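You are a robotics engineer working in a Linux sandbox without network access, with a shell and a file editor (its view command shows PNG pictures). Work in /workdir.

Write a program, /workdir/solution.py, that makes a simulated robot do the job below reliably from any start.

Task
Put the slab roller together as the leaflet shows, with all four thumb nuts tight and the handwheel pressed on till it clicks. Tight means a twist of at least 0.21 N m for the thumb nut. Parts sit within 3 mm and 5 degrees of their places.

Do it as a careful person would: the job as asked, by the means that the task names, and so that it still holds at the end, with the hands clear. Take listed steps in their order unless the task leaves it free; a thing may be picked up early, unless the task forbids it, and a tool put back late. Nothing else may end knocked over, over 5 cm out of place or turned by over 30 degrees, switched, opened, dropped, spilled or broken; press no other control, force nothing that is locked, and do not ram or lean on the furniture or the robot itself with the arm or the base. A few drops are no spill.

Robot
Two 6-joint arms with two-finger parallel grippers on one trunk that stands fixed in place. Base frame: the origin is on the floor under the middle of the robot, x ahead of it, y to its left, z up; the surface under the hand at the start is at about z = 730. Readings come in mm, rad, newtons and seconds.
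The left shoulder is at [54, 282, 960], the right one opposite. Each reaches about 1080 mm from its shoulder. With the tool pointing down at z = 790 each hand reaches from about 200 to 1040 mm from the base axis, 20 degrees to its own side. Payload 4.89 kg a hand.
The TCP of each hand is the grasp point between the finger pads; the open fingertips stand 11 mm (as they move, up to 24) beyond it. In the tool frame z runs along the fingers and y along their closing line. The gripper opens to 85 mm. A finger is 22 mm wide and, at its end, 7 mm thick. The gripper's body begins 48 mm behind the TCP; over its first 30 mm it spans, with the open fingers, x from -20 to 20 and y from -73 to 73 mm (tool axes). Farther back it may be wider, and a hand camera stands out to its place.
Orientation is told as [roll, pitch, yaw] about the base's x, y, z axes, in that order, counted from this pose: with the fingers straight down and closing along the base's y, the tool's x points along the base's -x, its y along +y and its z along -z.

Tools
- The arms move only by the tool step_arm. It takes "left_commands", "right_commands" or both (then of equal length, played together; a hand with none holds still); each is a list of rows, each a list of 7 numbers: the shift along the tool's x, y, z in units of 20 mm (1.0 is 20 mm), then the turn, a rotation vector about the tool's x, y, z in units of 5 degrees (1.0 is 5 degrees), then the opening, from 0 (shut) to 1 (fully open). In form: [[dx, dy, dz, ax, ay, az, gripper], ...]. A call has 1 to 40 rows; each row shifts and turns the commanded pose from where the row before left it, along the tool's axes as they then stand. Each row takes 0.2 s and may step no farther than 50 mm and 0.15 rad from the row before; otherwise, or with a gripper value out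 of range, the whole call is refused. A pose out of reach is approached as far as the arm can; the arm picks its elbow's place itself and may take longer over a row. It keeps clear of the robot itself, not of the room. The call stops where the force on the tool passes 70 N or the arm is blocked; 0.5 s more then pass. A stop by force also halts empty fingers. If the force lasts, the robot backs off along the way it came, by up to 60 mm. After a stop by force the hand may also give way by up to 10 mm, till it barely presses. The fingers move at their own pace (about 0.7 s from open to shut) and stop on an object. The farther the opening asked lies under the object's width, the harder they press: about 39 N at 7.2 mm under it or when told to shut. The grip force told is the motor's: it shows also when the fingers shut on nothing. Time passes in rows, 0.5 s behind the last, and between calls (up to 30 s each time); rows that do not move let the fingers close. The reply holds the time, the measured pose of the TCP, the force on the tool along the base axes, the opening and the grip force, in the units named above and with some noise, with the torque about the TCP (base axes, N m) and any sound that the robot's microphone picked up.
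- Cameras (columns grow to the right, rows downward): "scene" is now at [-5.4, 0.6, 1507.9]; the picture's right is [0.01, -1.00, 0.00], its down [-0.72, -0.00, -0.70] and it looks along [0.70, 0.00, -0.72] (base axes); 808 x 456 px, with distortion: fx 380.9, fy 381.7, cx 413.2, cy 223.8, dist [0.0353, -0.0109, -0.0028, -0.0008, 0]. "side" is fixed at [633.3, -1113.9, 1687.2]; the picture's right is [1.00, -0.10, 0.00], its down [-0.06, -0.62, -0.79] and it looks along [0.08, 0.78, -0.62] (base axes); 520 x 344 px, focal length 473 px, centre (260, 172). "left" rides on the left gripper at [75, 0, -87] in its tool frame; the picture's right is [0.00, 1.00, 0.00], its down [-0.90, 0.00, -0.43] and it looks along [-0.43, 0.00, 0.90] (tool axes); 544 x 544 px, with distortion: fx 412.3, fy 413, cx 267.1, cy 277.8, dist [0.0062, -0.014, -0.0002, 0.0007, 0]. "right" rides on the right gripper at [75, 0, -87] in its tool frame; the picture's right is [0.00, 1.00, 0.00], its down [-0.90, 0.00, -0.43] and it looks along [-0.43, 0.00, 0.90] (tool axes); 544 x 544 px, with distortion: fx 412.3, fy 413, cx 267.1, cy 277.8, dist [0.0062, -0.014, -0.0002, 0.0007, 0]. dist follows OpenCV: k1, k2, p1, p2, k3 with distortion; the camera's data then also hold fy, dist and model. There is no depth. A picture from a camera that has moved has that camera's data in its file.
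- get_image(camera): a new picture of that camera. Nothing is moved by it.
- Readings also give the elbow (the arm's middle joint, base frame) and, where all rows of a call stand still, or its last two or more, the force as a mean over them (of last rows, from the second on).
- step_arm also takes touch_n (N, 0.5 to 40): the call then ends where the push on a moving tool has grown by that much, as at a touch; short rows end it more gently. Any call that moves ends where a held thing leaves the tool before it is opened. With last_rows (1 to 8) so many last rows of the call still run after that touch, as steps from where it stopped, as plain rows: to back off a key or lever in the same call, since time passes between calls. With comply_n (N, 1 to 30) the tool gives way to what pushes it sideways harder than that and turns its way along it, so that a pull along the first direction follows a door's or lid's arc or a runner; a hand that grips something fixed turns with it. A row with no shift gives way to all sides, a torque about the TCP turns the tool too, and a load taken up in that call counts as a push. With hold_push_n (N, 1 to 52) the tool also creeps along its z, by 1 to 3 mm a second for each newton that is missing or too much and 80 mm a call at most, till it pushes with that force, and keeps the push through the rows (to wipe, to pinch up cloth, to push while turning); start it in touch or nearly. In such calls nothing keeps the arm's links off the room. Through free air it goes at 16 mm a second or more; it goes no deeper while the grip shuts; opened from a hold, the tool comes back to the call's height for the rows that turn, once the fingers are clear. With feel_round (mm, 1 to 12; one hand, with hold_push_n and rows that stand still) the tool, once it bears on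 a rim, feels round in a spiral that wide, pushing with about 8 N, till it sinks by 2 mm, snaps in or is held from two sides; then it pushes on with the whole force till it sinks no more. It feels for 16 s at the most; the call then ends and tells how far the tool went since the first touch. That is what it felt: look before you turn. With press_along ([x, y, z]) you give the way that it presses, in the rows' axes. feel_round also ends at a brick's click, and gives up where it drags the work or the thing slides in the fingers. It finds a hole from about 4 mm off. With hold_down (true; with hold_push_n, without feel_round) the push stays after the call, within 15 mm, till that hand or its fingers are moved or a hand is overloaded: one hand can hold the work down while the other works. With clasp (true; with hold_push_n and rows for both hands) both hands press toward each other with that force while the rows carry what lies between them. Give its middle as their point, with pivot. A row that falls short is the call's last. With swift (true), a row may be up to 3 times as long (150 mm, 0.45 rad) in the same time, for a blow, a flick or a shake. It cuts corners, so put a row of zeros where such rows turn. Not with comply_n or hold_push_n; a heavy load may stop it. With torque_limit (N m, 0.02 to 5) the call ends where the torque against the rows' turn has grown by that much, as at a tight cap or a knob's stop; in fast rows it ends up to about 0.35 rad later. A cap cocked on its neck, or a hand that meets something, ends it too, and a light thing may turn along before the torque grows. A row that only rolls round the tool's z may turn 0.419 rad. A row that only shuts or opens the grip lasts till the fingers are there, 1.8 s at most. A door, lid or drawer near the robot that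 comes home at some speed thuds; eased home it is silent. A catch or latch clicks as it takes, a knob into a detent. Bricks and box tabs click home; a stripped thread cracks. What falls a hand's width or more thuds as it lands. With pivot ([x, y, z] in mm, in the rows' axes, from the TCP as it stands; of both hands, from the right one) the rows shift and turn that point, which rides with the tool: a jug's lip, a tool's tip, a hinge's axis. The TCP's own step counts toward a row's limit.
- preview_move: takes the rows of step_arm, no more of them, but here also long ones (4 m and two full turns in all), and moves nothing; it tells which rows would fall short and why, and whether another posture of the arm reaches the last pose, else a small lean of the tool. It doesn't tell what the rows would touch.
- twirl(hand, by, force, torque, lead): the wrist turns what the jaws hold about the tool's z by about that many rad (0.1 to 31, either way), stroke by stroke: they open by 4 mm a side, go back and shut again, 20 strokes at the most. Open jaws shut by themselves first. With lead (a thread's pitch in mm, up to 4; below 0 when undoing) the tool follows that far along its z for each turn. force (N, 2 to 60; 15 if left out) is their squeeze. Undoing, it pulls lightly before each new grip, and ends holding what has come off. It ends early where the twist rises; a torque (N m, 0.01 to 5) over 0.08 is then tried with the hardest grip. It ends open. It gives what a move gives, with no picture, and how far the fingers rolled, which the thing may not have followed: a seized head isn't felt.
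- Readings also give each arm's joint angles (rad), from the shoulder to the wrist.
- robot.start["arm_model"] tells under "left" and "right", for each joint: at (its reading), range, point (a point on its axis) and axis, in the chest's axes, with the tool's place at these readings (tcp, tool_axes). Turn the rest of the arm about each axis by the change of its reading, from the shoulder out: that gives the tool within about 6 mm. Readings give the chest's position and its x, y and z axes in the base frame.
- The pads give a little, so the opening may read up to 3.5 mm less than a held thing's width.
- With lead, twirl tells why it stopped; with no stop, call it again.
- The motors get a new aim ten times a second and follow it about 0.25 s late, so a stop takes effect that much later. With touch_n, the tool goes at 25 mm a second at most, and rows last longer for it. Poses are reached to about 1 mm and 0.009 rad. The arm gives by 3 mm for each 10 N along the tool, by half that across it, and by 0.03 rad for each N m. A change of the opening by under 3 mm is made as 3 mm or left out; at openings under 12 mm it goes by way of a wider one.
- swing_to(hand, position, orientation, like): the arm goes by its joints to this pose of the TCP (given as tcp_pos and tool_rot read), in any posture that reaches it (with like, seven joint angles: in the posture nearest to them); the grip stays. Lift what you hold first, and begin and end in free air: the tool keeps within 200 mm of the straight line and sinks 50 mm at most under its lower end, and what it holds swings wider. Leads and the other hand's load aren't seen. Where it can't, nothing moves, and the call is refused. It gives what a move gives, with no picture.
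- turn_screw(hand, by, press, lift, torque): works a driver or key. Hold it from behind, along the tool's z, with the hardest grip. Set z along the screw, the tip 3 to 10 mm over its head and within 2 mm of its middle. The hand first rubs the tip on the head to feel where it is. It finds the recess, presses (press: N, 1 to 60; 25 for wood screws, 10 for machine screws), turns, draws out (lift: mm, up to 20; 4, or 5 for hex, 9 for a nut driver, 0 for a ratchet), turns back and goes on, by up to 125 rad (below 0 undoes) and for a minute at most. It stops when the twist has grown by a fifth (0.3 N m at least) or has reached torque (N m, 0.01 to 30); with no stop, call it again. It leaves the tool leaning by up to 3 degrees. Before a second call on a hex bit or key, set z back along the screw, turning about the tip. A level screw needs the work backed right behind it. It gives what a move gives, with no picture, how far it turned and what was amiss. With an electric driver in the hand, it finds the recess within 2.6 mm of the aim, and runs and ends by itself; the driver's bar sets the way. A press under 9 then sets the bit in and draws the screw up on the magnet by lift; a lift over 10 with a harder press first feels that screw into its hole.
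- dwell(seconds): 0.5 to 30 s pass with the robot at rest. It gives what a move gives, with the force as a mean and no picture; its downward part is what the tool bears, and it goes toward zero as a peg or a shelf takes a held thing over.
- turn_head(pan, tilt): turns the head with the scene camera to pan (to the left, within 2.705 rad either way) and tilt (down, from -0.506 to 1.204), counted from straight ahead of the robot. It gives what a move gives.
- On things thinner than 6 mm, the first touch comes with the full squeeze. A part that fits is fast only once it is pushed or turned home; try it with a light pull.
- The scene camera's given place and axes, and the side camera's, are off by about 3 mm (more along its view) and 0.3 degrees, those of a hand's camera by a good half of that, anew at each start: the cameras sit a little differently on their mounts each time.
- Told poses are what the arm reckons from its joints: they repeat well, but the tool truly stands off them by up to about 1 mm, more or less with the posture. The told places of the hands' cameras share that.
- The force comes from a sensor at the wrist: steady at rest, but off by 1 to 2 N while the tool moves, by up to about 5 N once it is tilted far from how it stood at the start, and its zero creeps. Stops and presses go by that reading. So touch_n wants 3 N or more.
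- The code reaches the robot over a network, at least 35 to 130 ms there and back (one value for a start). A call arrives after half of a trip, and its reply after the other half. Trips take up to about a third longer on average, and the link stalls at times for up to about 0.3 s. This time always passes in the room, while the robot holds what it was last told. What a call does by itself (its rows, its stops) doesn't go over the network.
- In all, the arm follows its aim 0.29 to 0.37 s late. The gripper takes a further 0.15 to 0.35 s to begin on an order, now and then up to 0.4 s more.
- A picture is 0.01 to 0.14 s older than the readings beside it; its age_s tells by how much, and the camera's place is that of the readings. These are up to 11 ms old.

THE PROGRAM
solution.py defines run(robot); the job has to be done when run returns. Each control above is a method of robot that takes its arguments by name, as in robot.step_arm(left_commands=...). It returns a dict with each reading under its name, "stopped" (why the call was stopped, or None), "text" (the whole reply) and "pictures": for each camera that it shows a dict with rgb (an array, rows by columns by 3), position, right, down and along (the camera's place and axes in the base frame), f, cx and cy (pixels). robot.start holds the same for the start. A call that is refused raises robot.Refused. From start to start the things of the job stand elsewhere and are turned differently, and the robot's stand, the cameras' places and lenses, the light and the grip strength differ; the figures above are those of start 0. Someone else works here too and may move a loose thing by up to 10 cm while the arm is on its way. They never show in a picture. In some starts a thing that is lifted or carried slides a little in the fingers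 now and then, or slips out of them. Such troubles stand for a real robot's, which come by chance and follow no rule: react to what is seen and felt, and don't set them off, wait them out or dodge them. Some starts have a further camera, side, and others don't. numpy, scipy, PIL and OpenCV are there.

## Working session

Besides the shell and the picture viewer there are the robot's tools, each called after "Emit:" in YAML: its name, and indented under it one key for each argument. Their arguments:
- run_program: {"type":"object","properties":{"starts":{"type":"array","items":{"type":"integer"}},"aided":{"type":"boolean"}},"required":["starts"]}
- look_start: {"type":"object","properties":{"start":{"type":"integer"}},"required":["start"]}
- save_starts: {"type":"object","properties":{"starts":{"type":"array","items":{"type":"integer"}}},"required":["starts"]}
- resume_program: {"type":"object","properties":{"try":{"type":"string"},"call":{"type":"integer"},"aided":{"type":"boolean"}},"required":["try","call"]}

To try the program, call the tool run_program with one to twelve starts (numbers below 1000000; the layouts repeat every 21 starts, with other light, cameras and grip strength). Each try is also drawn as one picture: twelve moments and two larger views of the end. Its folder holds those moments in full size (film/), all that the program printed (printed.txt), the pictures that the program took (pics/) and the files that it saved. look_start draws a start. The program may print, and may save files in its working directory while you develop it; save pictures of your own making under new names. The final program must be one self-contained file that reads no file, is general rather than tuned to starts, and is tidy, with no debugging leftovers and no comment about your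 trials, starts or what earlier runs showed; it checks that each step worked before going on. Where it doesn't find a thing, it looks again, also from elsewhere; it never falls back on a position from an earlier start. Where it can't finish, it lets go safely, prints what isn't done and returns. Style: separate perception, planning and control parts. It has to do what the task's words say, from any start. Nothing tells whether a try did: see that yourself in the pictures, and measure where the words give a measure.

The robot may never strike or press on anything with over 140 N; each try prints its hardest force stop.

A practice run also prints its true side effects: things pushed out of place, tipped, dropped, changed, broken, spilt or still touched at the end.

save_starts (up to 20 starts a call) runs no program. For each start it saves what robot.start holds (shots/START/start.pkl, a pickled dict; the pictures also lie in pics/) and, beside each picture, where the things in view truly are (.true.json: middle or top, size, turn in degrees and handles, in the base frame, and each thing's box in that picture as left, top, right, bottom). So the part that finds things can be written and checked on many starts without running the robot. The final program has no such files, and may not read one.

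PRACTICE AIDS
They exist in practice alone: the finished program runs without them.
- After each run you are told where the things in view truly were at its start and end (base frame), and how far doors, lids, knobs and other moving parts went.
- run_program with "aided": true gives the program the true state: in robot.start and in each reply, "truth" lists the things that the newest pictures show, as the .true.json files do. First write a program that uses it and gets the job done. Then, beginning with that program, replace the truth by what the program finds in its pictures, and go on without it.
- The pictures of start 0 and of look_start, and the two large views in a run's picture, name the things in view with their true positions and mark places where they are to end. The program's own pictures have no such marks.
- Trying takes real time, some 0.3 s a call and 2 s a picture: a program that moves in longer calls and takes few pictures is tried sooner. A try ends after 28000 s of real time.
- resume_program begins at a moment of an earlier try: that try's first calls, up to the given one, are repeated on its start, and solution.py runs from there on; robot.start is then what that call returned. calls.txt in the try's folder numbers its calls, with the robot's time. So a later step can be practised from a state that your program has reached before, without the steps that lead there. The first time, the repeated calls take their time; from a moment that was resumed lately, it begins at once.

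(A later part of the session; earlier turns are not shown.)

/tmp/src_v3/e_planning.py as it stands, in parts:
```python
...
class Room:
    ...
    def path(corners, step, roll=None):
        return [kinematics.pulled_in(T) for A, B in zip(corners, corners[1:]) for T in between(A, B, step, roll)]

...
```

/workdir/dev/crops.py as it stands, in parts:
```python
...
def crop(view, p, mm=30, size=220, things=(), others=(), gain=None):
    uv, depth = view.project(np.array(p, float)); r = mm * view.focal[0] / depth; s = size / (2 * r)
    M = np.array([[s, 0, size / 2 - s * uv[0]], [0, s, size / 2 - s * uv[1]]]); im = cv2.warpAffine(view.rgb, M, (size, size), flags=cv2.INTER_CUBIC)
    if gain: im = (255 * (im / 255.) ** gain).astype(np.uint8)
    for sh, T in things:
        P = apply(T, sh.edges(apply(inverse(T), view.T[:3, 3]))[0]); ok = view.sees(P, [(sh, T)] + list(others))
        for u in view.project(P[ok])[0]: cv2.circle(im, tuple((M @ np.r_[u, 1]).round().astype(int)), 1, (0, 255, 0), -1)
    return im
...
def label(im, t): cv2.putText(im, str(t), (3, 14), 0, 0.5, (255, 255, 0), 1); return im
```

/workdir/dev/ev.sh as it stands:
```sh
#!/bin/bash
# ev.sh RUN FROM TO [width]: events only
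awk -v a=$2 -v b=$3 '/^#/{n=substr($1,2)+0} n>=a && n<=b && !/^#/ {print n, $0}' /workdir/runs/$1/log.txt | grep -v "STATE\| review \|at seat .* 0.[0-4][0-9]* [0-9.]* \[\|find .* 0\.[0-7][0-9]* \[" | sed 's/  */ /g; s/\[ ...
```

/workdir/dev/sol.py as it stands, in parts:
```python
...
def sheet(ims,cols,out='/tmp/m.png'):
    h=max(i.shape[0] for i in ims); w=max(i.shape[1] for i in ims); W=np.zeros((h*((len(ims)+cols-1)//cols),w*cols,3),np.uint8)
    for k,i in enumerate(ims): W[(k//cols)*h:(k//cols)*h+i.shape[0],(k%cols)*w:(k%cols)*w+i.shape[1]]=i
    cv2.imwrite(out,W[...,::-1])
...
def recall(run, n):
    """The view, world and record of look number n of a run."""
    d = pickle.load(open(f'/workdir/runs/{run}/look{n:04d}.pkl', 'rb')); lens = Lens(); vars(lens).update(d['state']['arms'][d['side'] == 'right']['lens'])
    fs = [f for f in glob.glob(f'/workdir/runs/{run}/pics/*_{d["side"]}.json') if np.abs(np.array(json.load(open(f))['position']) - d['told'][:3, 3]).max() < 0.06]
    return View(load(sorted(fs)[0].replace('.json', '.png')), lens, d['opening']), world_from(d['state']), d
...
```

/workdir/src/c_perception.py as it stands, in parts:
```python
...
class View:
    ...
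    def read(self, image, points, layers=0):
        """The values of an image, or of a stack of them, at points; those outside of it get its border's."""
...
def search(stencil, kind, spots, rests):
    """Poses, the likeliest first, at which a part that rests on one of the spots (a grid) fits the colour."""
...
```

Emit:
run_program:
  starts: [28,29,30,34,37,38]
  aided: true

```text
start 28: the program ran to its end; ended at 400 s after 192 calls; force stops 0; side effects: none; picture: runs/015_start28/film.png
truly, at the start (base frame, mm): lower bearing block middle [548.0, 173.0, 758.0], turned -90.0 degrees; lower bearing block middle [683.0, 173.0, 758.0], turned -90.0 degrees; gap block middle [548.0, 226.0, 767.0], turned -90.0 degrees; gap block middle [683.0, 226.0, 767.0], turned -90.0 degrees; bearing cap middle [548.0, 279.0, 767.0], turned -90.0 degrees; bearing cap middle [683.0, 279.0, 767.0], turned -90.0 degrees; plain roller middle [509.0, -247.0, 764.0], turned -180.0 degrees; driven roller middle [584.0, -267.0, 764.0], turned -180.0 degrees; feed roller middle [514.0, 387.0, 755.0], turned -180.0 degrees; feed roller middle [576.0, 387.0, 755.0], turned -180.0 degrees; feed roller middle [638.0, 387.0, 755.0], turned -180.0 degrees; feed roller middle [700.0, 387.0, 755.0], turned -180.0 degrees; guard bar middle [650.0, -255.0, 748.0], turned -90.0 degrees; thumb nut middle [839.0, -189.0, 738.0], turned -24.0 degrees; thumb nut middle [738.0, -287.0, 750.0], turned 61.0 degrees; thumb nut middle [849.0, -91.0, 738.0], turned 9.0 degrees
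truly, at the end (base frame, mm): lower bearing block middle [659.0, -78.0, 772.0], turned -90.0 degrees; lower bearing block middle [658.0, 106.0, 772.0], turned 90.0 degrees; gap block middle [659.0, -79.0, 813.0], turned -90.0 degrees; gap block middle [659.0, 106.0, 813.0], turned -90.0 degrees; bearing cap middle [658.0, -79.0, 864.0], turned -90.0 degrees; bearing cap middle [658.0, 105.0, 864.0], turned -90.0 degrees; plain roller middle [659.0, 13.0, 787.0], turned -180.0 degrees; driven roller middle [658.0, -7.0, 839.0], turned 0.0 degrees; feed roller middle [514.0, 387.0, 755.0], turned -180.0 degrees; feed roller middle [576.0, 387.0, 755.0], turned -180.0 degrees; feed roller middle [638.0, 387.0, 755.0], turned -180.0 degrees; feed roller middle [700.0, 387.0, 755.0], turned -180.0 degrees; guard bar middle [650.0, -255.0, 748.0], turned -90.0 degrees; thumb nut middle [839.0, -189.0, 738.0], turned -24.0 degrees; thumb nut middle [738.0, -287.0, 750.0], turned 61.0 degrees; thumb nut middle [849.0, -91.0, 738.0], turned 9.0 degrees
DROP bearing cap [ 12. 179. 210.]
Trying again: the bearing cap has left the fingers
Done: the slab roller is together.

start 29: the program ran to its end; ended at 503 s after 226 calls; force stops 0; side effects: none; picture: runs/015_start29/film.png
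truly, at the start (base frame, mm): lower bearing block middle [571.0, -22.0, 758.0], turned 21.0 degrees; lower bearing block middle [783.0, 23.0, 758.0], turned -90.0 degrees; gap block middle [648.0, 76.0, 767.0], turned -90.0 degrees; gap block middle [783.0, 76.0, 767.0], turned -90.0 degrees; bearing cap middle [613.0, 123.0, 767.0], turned -77.0 degrees; bearing cap middle [783.0, 129.0, 767.0], turned -90.0 degrees; plain roller middle [609.0, -397.0, 764.0], turned 180.0 degrees; driven roller middle [684.0, -417.0, 764.0], turned 180.0 degrees; feed roller middle [614.0, 237.0, 755.0], turned 180.0 degrees; feed roller middle [676.0, 237.0, 755.0], turned 180.0 degrees; feed roller middle [738.0, 237.0, 755.0], turned 180.0 degrees; feed roller middle [800.0, 237.0, 755.0], turned 180.0 degrees; guard bar middle [750.0, -405.0, 748.0], turned -90.0 degrees; thumb nut middle [959.0, -320.0, 738.0], turned -87.0 degrees; thumb nut middle [865.0, -421.0, 750.0], turned 67.0 degrees; thumb nut middle [955.0, -267.0, 738.0], turned 86.0 degrees
truly, at the end (base frame, mm): lower bearing block middle [758.0, -229.0, 772.0], turned -90.0 degrees; lower bearing block middle [759.0, -45.0, 772.0], turned 90.0 degrees; gap block middle [759.0, -230.0, 813.0], turned -90.0 degrees; gap block middle [759.0, -44.0, 813.0], turned -90.0 degrees; bearing cap middle [758.0, -229.0, 864.0], turned 90.0 degrees; bearing cap middle [759.0, -45.0, 864.0], turned -90.0 degrees; plain roller middle [759.0, -137.0, 787.0], turned 180.0 degrees; driven roller middle [758.0, -157.0, 838.0], turned 180.0 degrees; feed roller middle [614.0, 237.0, 755.0], turned 180.0 degrees; feed roller middle [676.0, 237.0, 755.0], turned 180.0 degrees; feed roller middle [738.0, 237.0, 755.0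], turned 180.0 degrees; feed roller middle [800.0, 237.0, 755.0], turned 180.0 degrees; guard bar middle [750.0, -405.0, 748.0], turned -90.0 degrees; thumb nut middle [959.0, -320.0, 738.0], turned -87.0 degrees; thumb nut middle [865.0, -421.0, 750.0], turned 67.0 degrees; thumb nut middle [955.0, -267.0, 738.0], turned 86.0 degrees
DROP gap block [ 26. 214. 177.]
Trying again: the gap block has left the fingers
DROP driven roller [ -0.   1. 131.]
Trying again: the driven roller has left the fingers
Trying again: a move was stopped (stopped in row 3 (right hand): the held thing left the tool; the commanded pose is now the measured one)
Done: the slab roller is together.

start 30: the program ran to its end; ended at 1121 s after 427 calls; force stops 0; side effects: none; picture: runs/015_start30/film.png
truly, at the start (base frame, mm): lower bearing block middle [604.0, 195.0, 758.0], turned 3.0 degrees; lower bearing block middle [683.0, 173.0, 758.0], turned -90.0 degrees; gap block middle [471.0, -39.0, 767.0], turned -145.0 degrees; gap block middle [779.0, 403.0, 767.0], turned -40.0 degrees; bearing cap middle [517.0, 248.0, 767.0], turned -14.0 degrees; bearing cap middle [683.0, 279.0, 767.0], turned -90.0 degrees; plain roller middle [509.0, -247.0, 764.0], turned 180.0 degrees; driven roller middle [584.0, -267.0, 764.0], turned 180.0 degrees; feed roller middle [514.0, 387.0, 755.0], turned 180.0 degrees; feed roller middle [576.0, 387.0, 755.0], turned 180.0 degrees; feed roller middle [638.0, 387.0, 755.0], turned 180.0 degrees; feed roller middle [700.0, 387.0, 755.0], turned 180.0 degrees; guard bar middle [650.0, -255.0, 748.0], turned -90.0 degrees; thumb nut middle [785.0, -161.0, 750.0], turned -147.0 degrees; thumb nut middle [836.0, -249.0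, 738.0], turned -178.0 degrees; thumb nut middle [843.0, -143.0, 738.0], turned 132.0 degrees
truly, at the end (base frame, mm): lower bearing block middle [658.0, -78.0, 772.0], turned 90.0 degrees; lower bearing block middle [657.0, 106.0, 772.0], turned 90.0 degrees; gap block middle [658.0, 105.0, 813.0], turned -90.0 degrees; gap block middle [658.0, -79.0, 813.0], turned 90.0 degrees; bearing cap middle [658.0, -79.0, 864.0], turned 90.0 degrees; bearing cap middle [657.0, 105.0, 864.0], turned -89.0 degrees; plain roller middle [658.0, 14.0, 787.0], turned -180.0 degrees; driven roller middle [658.0, -7.0, 838.0], turned -180.0 degrees; feed roller middle [514.0, 387.0, 755.0], turned -180.0 degrees; feed roller middle [576.0, 387.0, 755.0], turned -180.0 degrees; feed roller middle [638.0, 387.0, 755.0], turned -180.0 degrees; feed roller middle [700.0, 387.0, 755.0], turned -180.0 degrees; guard bar middle [650.0, -255.0, 748.0], turned -90.0 degrees; thumb nut middle [785.0, -161.0, 750.0], turned -147.0 degrees; thumb nut middle [836.0, -249.0, 738.0], turned -178.0 degrees; thumb nut middle [843.0, -143.0, 738.0], turned 132.0 degrees
Trying again: the lower bearing block has left the fingers
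DROP lower bearing block [  6. 144. 198.]
Trying again: the lower bearing block has left the fingers
Trying again: the lower bearing block cannot be taken that way
Trying again: the lower bearing block is not where it was
Trying again: the lower bearing block is not where it was
Trying again: the fingers missed the lower bearing block
Trying again: the gap block has left the fingers
DROP gap block [110. 351. 216.]
Trying again: the gap block has left the fingers
DROP gap block [-73. 163. 231.]
Trying again: the gap block has left the fingers
DROP driven roller [ -74. -261.  190.]
Trying again: the driven roller has left the fingers
Done: the slab roller is together.

start 34: the program ran to its end; ended at 538 s after 245 calls; force stops 0; side effects: none; picture: runs/015_start34/film.png
truly, at the start (base frame, mm): lower bearing block middle [473.0, -22.0, 758.0], turned -9.0 degrees; lower bearing block middle [683.0, 23.0, 758.0], turned -90.0 degrees; gap block middle [534.0, 63.0, 767.0], turned 84.0 degrees; gap block middle [764.0, 228.0, 767.0], turned -170.0 degrees; bearing cap middle [548.0, 129.0, 767.0], turned -90.0 degrees; bearing cap middle [680.0, 101.0, 767.0], turned 148.0 degrees; plain roller middle [509.0, -397.0, 764.0], turned 180.0 degrees; driven roller middle [584.0, -417.0, 764.0], turned 180.0 degrees; feed roller middle [514.0, 237.0, 755.0], turned 180.0 degrees; feed roller middle [576.0, 237.0, 755.0], turned 180.0 degrees; feed roller middle [638.0, 237.0, 755.0], turned 180.0 degrees; feed roller middle [700.0, 237.0, 755.0], turned 180.0 degrees; guard bar middle [650.0, -405.0, 748.0], turned -90.0 degrees; thumb nut middle [824.0, -290.0, 741.0], turned -36.0 degrees; thumb nut middle [855.0, -418.0, 738.0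], turned 139.0 degrees; thumb nut middle [860.0, -199.0, 738.0], turned -43.0 degrees
truly, at the end (base frame, mm): lower bearing block middle [658.0, -230.0, 772.0], turned -90.0 degrees; lower bearing block middle [657.0, -44.0, 772.0], turned 90.0 degrees; gap block middle [658.0, -229.0, 813.0], turned 90.0 degrees; gap block middle [658.0, -45.0, 813.0], turned -90.0 degrees; bearing cap middle [658.0, -229.0, 864.0], turned 90.0 degrees; bearing cap middle [658.0, -45.0, 864.0], turned 90.0 degrees; plain roller middle [657.0, -138.0, 787.0], turned -180.0 degrees; driven roller middle [658.0, -157.0, 839.0], turned 180.0 degrees; feed roller middle [514.0, 237.0, 755.0], turned 180.0 degrees; feed roller middle [576.0, 237.0, 755.0], turned 180.0 degrees; feed roller middle [638.0, 237.0, 755.0], turned 180.0 degrees; feed roller middle [700.0, 237.0, 755.0], turned 180.0 degrees; guard bar middle [650.0, -405.0, 748.0], turned -90.0 degrees; thumb nut middle [824.0, -290.0, 741.0], turned -36.0 degrees; thumb nut middle [855.0, -418.0, 738.0], turned 139.0 degrees; thumb nut middle [860.0, -199.0, 738.0], turned -43.0 degrees
Trying again: the lower bearing block has left the fingers
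DROP plain roller [ 1. -1. 82.]
Trying again: the plain roller has left the fingers
Trying again: the gap block has left the fingers
Trying again: the gap block has left the fingers
DROP bearing cap [  3. 113. 210.]
Trying again: the bearing cap has left the fingers
Trying again: the bearing cap has left the fingers
Done: the slab roller is together.

start 37: the program ran to its end; ended at 681 s after 255 calls; force stops 0; side effects: none; picture: runs/015_start37/film.png
truly, at the start (base frame, mm): lower bearing block middle [583.0, 119.0, 758.0], turned -71.0 degrees; lower bearing block middle [733.0, 123.0, 758.0], turned -90.0 degrees; gap block middle [598.0, 176.0, 767.0], turned -90.0 degrees; gap block middle [733.0, 176.0, 767.0], turned -90.0 degrees; bearing cap middle [515.0, 316.0, 767.0], turned -14.0 degrees; bearing cap middle [733.0, 229.0, 767.0], turned -90.0 degrees; plain roller middle [559.0, -297.0, 764.0], turned 180.0 degrees; driven roller middle [634.0, -317.0, 764.0], turned 180.0 degrees; feed roller middle [564.0, 337.0, 755.0], turned 180.0 degrees; feed roller middle [626.0, 337.0, 755.0], turned 180.0 degrees; feed roller middle [688.0, 337.0, 755.0], turned 180.0 degrees; feed roller middle [750.0, 337.0, 755.0], turned 180.0 degrees; guard bar middle [700.0, -305.0, 748.0], turned -90.0 degrees; thumb nut middle [896.0, -192.0, 738.0], turned 71.0 degrees; thumb nut middle [773.0, -277.0, 750.0], turned -155.0 degrees; thumb nut middle [875.0, -252.0, 740.0], turned 106.0 degrees
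truly, at the end (base frame, mm): lower bearing block middle [709.0, -129.0, 772.0], turned -90.0 degrees; lower bearing block middle [709.0, 55.0, 772.0], turned 90.0 degrees; gap block middle [584.0, 90.0, 765.0], turned -90.0 degrees; gap block middle [601.0, 172.0, 781.0], turned 174.0 degrees; bearing cap middle [515.0, 316.0, 767.0], turned -14.0 degrees; bearing cap middle [733.0, 229.0, 767.0], turned -90.0 degrees; plain roller middle [708.0, -36.0, 787.0], turned 180.0 degrees; driven roller middle [634.0, -317.0, 764.0], turned 180.0 degrees; feed roller middle [564.0, 337.0, 755.0], turned 180.0 degrees; feed roller middle [626.0, 337.0, 755.0], turned 180.0 degrees; feed roller middle [688.0, 337.0, 755.0], turned 180.0 degrees; feed roller middle [750.0, 337.0, 755.0], turned 180.0 degrees; guard bar middle [700.0, -305.0, 748.0], turned -90.0 degrees; thumb nut middle [896.0, -192.0, 738.0], turned 71.0 degrees; thumb nut middle [773.0, -277.0, 750.0], turned -155.0 degrees; thumb nut middle [875.0, -252.0, 740.0], turned 106.0 degrees
DROP plain roller [-128. -223.  191.]
Trying again: the plain roller has left the fingers
DROP gap block [-71. 101. 216.]
Trying again: the gap block has left the fingers
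DROP gap block [ -0. -92. 207.]
Trying again: the gap block has left the fingers
Trying again: the gap block is not where it was
Trying again: the gap block is not where it was
Trying again: the gap block is not where it was
Trying again: the gap block is not where it was
Trying again: the gap block is not where it was
Trying again: the gap block is not where it was
Trying again: the gap block is not where it was
Stopped: the gap block could not be fitted. Not done: gap block, gap block, driven roller, bearing cap, bearing cap

start 38: the program ran to its end; ended at 775 s after 274 calls; force stops 0; side effects: none; picture: runs/015_start38/film.png
truly, at the start (base frame, mm): lower bearing block middle [483.0, -162.0, 758.0], turned -20.0 degrees; lower bearing block middle [683.0, 73.0, 758.0], turned -90.0 degrees; gap block middle [476.0, 43.0, 767.0], turned 8.0 degrees; gap block middle [683.0, 126.0, 767.0], turned -90.0 degrees; bearing cap middle [548.0, 179.0, 767.0], turned -90.0 degrees; bearing cap middle [683.0, 179.0, 767.0], turned -90.0 degrees; plain roller middle [509.0, -347.0, 764.0], turned 180.0 degrees; driven roller middle [584.0, -368.0, 764.0], turned 180.0 degrees; feed roller middle [514.0, 287.0, 755.0], turned 180.0 degrees; feed roller middle [576.0, 287.0, 755.0], turned 180.0 degrees; feed roller middle [638.0, 287.0, 755.0], turned 180.0 degrees; feed roller middle [700.0, 287.0, 755.0], turned 180.0 degrees; guard bar middle [650.0, -355.0, 748.0], turned -90.0 degrees; thumb nut middle [747.0, -269.0, 750.0], turned -21.0 degrees; thumb nut middle [750.0, -389.0, 750.0], turned -69.0 degrees; thumb nut middle [832.0, -177.0, 738.0], turned 11.0 degrees
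truly, at the end (base frame, mm): lower bearing block middle [658.0, -179.0, 772.0], turned 90.0 degrees; lower bearing block middle [659.0, 5.0, 772.0], turned 90.0 degrees; gap block middle [585.0, -89.0, 781.0], turned -51.0 degrees; gap block middle [674.0, -2.0, 828.0], turned 177.0 degrees; bearing cap middle [548.0, 179.0, 767.0], turned -90.0 degrees; bearing cap middle [683.0, 179.0, 767.0], turned -90.0 degrees; plain roller middle [658.0, -86.0, 787.0], turned 0.0 degrees; driven roller middle [584.0, -368.0, 764.0], turned 180.0 degrees; feed roller middle [514.0, 287.0, 755.0], turned 180.0 degrees; feed roller middle [576.0, 287.0, 755.0], turned 180.0 degrees; feed roller middle [638.0, 287.0, 755.0], turned 180.0 degrees; feed roller middle [700.0, 287.0, 755.0], turned 180.0 degrees; guard bar middle [650.0, -355.0, 748.0], turned -90.0 degrees; thumb nut middle [747.0, -269.0, 750.0], turned -21.0 degrees; thumb nut middle [750.0, -389.0, 750.0], turned -69.0 degrees; thumb nut middle [832.0, -177.0, 738.0], turned 11.0 degrees
DROP gap block [-46. -37. 215.]
Trying again: the gap block has left the fingers
DROP gap block [ 11.  46. 216.]
Trying again: the gap block has left the fingers
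Stopped: the gap block could not be fitted. Not done: gap block, gap block, driven roller, bearing cap, bearing cap
```

```bash
cd /workdir; dev/ev.sh 015_start37 100 175 130 | head -70; echo; dev/ev.sh 015_start38 95 160 130 | head -60
```

```text
103 DROP gap block 10 27 [-70.76 101.27 215.89]
105 TROUBLE the gap block has left the fingers
110 base 0.88 [0.05 0.19 -0.37 0. -0. 0.01]
110 at seat gap block 105.0 0.54 0.0 [1.39 -1.34 105.75 -2.21 -0.46 -0.91]
110 PLAN gap block seat left c1.2 g0.0 w22.0 take 0.1 l1 o14 put 0.1 l0 s0 from [734. 176. 766.]
114 close look gap block 1.58 [0.18 -0.15 0.24 -0.03 -0.18 -0.05]
119 DROP gap block 10 12 [-0.33 -91.66 207.3 ]
121 TROUBLE the gap block has left the fingers
126 base 0.82 [0.6 0.37 0.59 0. -0.01 -0.02]
126 find gap block 0.87 1.41 [97.58 -46.07 50.68]
126 find gap block 0.31 -0.05 [152.93 -36.04 23.74]
126 PLAN gap block REST left c7.7 g1.1 w22.0 take 1.1 l30 o14 put 4.6 l40 s0 from [806. -83. 806.]
129 close look gap block 1.44 [0.5 -0.12 -0.87 0.12 0.1 -0.03]
131 close look gap block 1.38 [0.05 -0.04 -0.55 0.13 0.13 0.01]
142 PLAN gap block seat left c0.7 g0.0 w22.0 take 0.0 l0 o14 put 0.1 l0 s0 from [598. 163. 767.]
145 close look gap block 0.53 [0.78 -1.03 0.85 -0.27 -0.06 -2.65]
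145 TROUBLE the gap block is not where it was
150 base 0.79 [-0.56 -0.41 -0.06 0. -0. -0.03]
150 find gap block 0.63 0.88 [-98.27 214.21 14.47]
150 find gap block 0.67 0.86 [-116.03 166.18 0.97]
150 at seat gap block 98.0 0.63 0.0 [-0.27 -0.17 97.84 0.61 -1.46 0.72]
150 at seat gap block 98.0 0.63 0.0 [-0.27 -0.17 97.84 0.61 -1.46 0.72]
163 base 0.74 [0.21 0.18 -0.28 -0. -0. 0.04]
163 find gap block 0.76 1.11 [-107.46 206.69 22.24]
163 find gap block 0.64 0.84 [-95.45 236.52 38.71]
163 PLAN gap block seat right c1.0 g0.0 w22.0 take 0.2 l8 o14 put 0.1 l0 s0 from [601. 170. 778.]
166 close look gap block 1.11 [1.38 -0.41 -0.43 -1.38 -3.52 1.05]
168 close look gap block 0.91 [-0.02 0.33 -0.94 -2.96 -0.73 0.42]
168 TROUBLE the gap block is not where it was
173 base 0.8 [-0.34 -0.2 0.33 -0. -0. -0.06]
173 find gap block 0.62 1.06 [-101.97 212.92 16.6 ]
173 find gap block 0.6 0.85 [-128.14 163.85 15.15]
173 find gap block 0.66 0.8 [-113.76 162.06 1.25]
173 at seat gap block 70.0 0.51 0.0 [1.11 -0.04 70.77 -1.27 -0.84 -0.63]
173 at seat gap block 77.0 0.55 0.0 [-1.09 -0.31 76.58 -1.23 -0.67 2.27]
173 at seat gap block 84.0 0.58 0.0 [-1.54 0.73 83.37 1.63 2.14 -1. ]
173 PLAN gap block seat left c0.8 g0.0 w22.0 take 0.1 l7 o14 put 0.1 l0 s0 from [607. 176. 772.]

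98 DROP gap block 14 27 [11.48 45.9 215.5 ]
100 TROUBLE the gap block has left the fingers
105 base 0.84 [-0.05 0.06 0.26 -0. -0. 0.02]
119 base 0.7 [0.31 0.37 0.06 -0. -0.01 0.08]
119 find gap block 0.85 0.95 [22.5 114.22 52.42]
133 base 0.73 [-0.36 0.02 0.26 -0. -0.01 0.03]
147 base 0.75 [0.1 0.22 0.25 0. -0.01 -0.03]
147 find gap block 0.34 -0.01 [29.16 120.78 -3.53]
```

```bash
cd /workdir; cat dev/crops.py; ls runs/015_start37/look* | sed 's/.*look//; s/.pkl//' | tr '\n' ' '; echo; ls runs/015_start38/look* | sed 's/.*look//; s/.pkl//' | tr '\n' ' '
```

```text
from sol import *
def looks(run): return sorted(int(f[-8:-4]) for f in glob.glob(f'/workdir/runs/{run}/look*.pkl'))
def crop(view, p, mm=30, size=220, things=(), others=(), gain=None):
    uv, depth = view.project(np.array(p, float)); r = mm * view.focal[0] / depth; s = size / (2 * r)
    M = np.array([[s, 0, size / 2 - s * uv[0]], [0, s, size / 2 - s * uv[1]]]); im = cv2.warpAffine(view.rgb, M, (size, size), flags=cv2.INTER_CUBIC)
    if gain: im = (255 * (im / 255.) ** gain).astype(np.uint8)
    for sh, T in things:
        P = apply(T, sh.edges(apply(inverse(T), view.T[:3, 3]))[0]); ok = view.sees(P, [(sh, T)] + list(others))
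        for u in view.project(P[ok])[0]: cv2.circle(im, tuple((M @ np.r_[u, 1]).round().astype(int)), 1, (0, 255, 0), -1)
    return im
def near_looks(run, p, within=200):
    out = []
    for n in looks(run):
        d = pickle.load(open(f'/workdir/runs/{run}/look{n:04d}.pkl', 'rb'))
        q = apply(inverse(d['told']), np.array(p, float))
        if np.linalg.norm(q) < within and q[2] > 0 and np.abs(q[:2] / q[2]).max() < 0.55: out.append(n)
    return out
def label(im, t): cv2.putText(im, str(t), (3, 14), 0, 0.5, (255, 255, 0), 1); return im
0005 0007 0009 0012 0014 0016 0018 0020 0022 0024 0027 0035 0041 0044 0054 0064 0067 0077 0079 0082 0090 0095 0098 0108 0110 0114 0124 0126 0129 0131 0145 0148 0150 0152 0154 0156 0159 0161 0163 0166 0168 0171 0173 0176 0179 0181 0183 0185 0187 0191 0193 0195 0198 0200 0202 0205 0207 0209 0212 0214 0217 0219 0222 0225 0227 0230 0233 0235 0237 0239 0241 0245 0247 0249 0252 0254 
0005 0007 0009 0012 0014 0016 0018 0020 0023 0031 0039 0042 0052 0059 0062 0070 0075 0078 0088 0090 0093 0103 0105 0108 0110 0112 0115 0117 0119 0122 0124 0126 0129 0131 0133 0136 0138 0140 0143 0145 0147 0150 0152 0154 0157 0159 0161 0164 0166 0168 0171 0173 0175 0178 0180 0182 0185 0187 0189 0192 0194 0196 0199 0201 0203 0206 0208 0210 0213 0215 0217 0220 0222 0224 0227 0229 0231 0234 0236 0238 0241 0243 0245 0248 0250 0252 0255 0257 0259 0262 0264 0266 0269 0271 0273 
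```

```bash
cd /workdir/dev; cat > /tmp/t3.py <<'EOF'
import sys; sys.path.insert(0,'/workdir/dev')
from crops import *
ims=[]
for run,n,p in [('015_start37',108,(600,170,770)),('015_start37',110,(600,170,770)),('015_start37',148,(600,170,770)),('015_start37',150,(600,170,770)),
                ('015_start38',103,(640,-40,800)),('015_start38',105,(640,-40,800)),('015_start38',110,(640,-40,800)),('015_start38',117,(640,-40,800))]:
    v,W,d=recall(run,n); ims.append(label(crop(v,p,130,420),f'{run} {n}'))
sheet(ims,4)
EOF
python /tmp/t3.py
```

```text
(no output)
```

View /tmp/m.png

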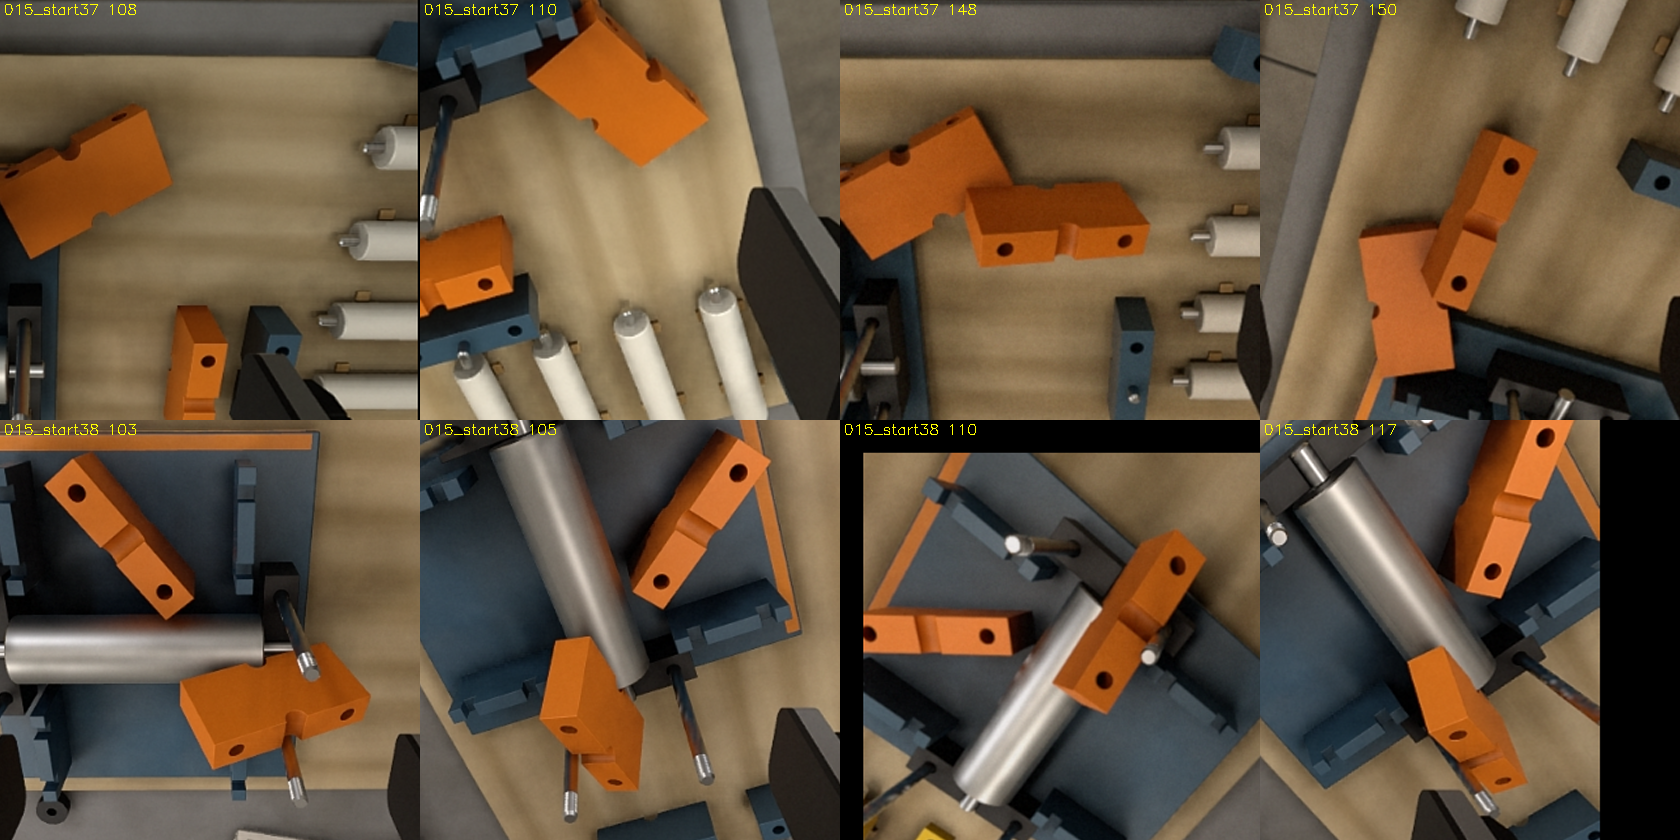

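```bash
cd /workdir; python - <<'EOF'
import glob,re,pickle,numpy as np
for f in sorted(glob.glob('runs/01[2-5]*/log.txt')):
    L=open(f).read().splitlines(); base=None; lastdrop=-99
    for i,l in enumerate(L):
        if l.strip().startswith('survey'): base=np.array(l.split('[')[1].split(']')[0].split(),float)
        if 'DROP' in l: lastdrop=i
        if l.startswith('#') and 'held thing left' in l and i-lastdrop>3:
            t=float(l.split()[1]); p=np.array(l.split('[')[1].split(']')[0].split(),float)
            j=max(k for k in range(i) if L[k].startswith('PLAN')); g=[k for k in range(j,i) if L[k].startswith('#') and re.search(r'o[\d.]+/0',L[k])]
            t0=float(L[g[0]].split()[1]) if g else t
            nxt=[x.strip() for x in L[i:i+30] if 'find '+L[j].split()[1] in x or 'at seat' in x and float(x.split('[')[0].split()[-2])>0.6][:2]
            print(f[5:16],L[j][5:18],'after %.1fs'%(t-t0),'at',(p-base).round(),'touch' if 'touch_n' in l else '', 'thud' in l, [re.sub(r'\s+',' ',n)[-38:] for n in nxt])
EOF
```

```text
012_start12 lower bearing after 3.6s at [ 25. 115. 197.]  False ['g block 0.82 1.53 [ 87.81 186.73 1.73]']
013_start31 lower bearing after 1.4s at [-184.  123.   48.]  False ['g block 0.57 1.43 [-184.34 122.7 1.71]']
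013_start31 bearing cap s after 1.7s at [-110.  267.   61.]  False ['ing cap 0.7 1.59 [-110.31 267.16 5.41]']
013_start32 lower bearing after 18.6s at [ 19. 159. 156.] touch True ['g block 0.66 1.55 [ 23.15 162.04 2.52]']
013_start32 lower bearing after 3.6s at [ -6. 113. 223.]  True ['g block 0.59 1.41 [ 16.29 152.73 2.73]']
014_start26 lower bearing after 1.7s at [-111.  161.   53.]  False [' block 0.78 1.59 [-110.88 160.38 1.5 ]']
015_start30 lower bearing after 1.7s at [ 14. 160.  47.]  False ['g block 0.73 1.58 [ 22.42 159.36 2.18]']
015_start30 gap block sea after 4.3s at [-111.  -69.  214.]  True ['p block 0.59 0.28 [-190.15 -62.3 0.42]', 'p block 0.47 0.4 [-145.04 -64.3 11.77]']
015_start34 lower bearing after 1.8s at [ 25. 160.  46.]  False ['g block 0.84 1.56 [ 26.22 160.51 1.55]']
015_start34 gap block sea after 1.8s at [-125.  200.   66.]  False ['block 0.92 1.55 [-124.14 200.28 10.99]']
015_start34 gap block sea after 2.3s at [-125.  200.   75.]  False ['block 0.92 1.53 [-123.97 200.81 11.23]']
015_start34 bearing cap s after 3.6s at [ 33. 163. 204.]  False ['ing cap 0.85 1.52 [119.23 188.26 5.94]']
```

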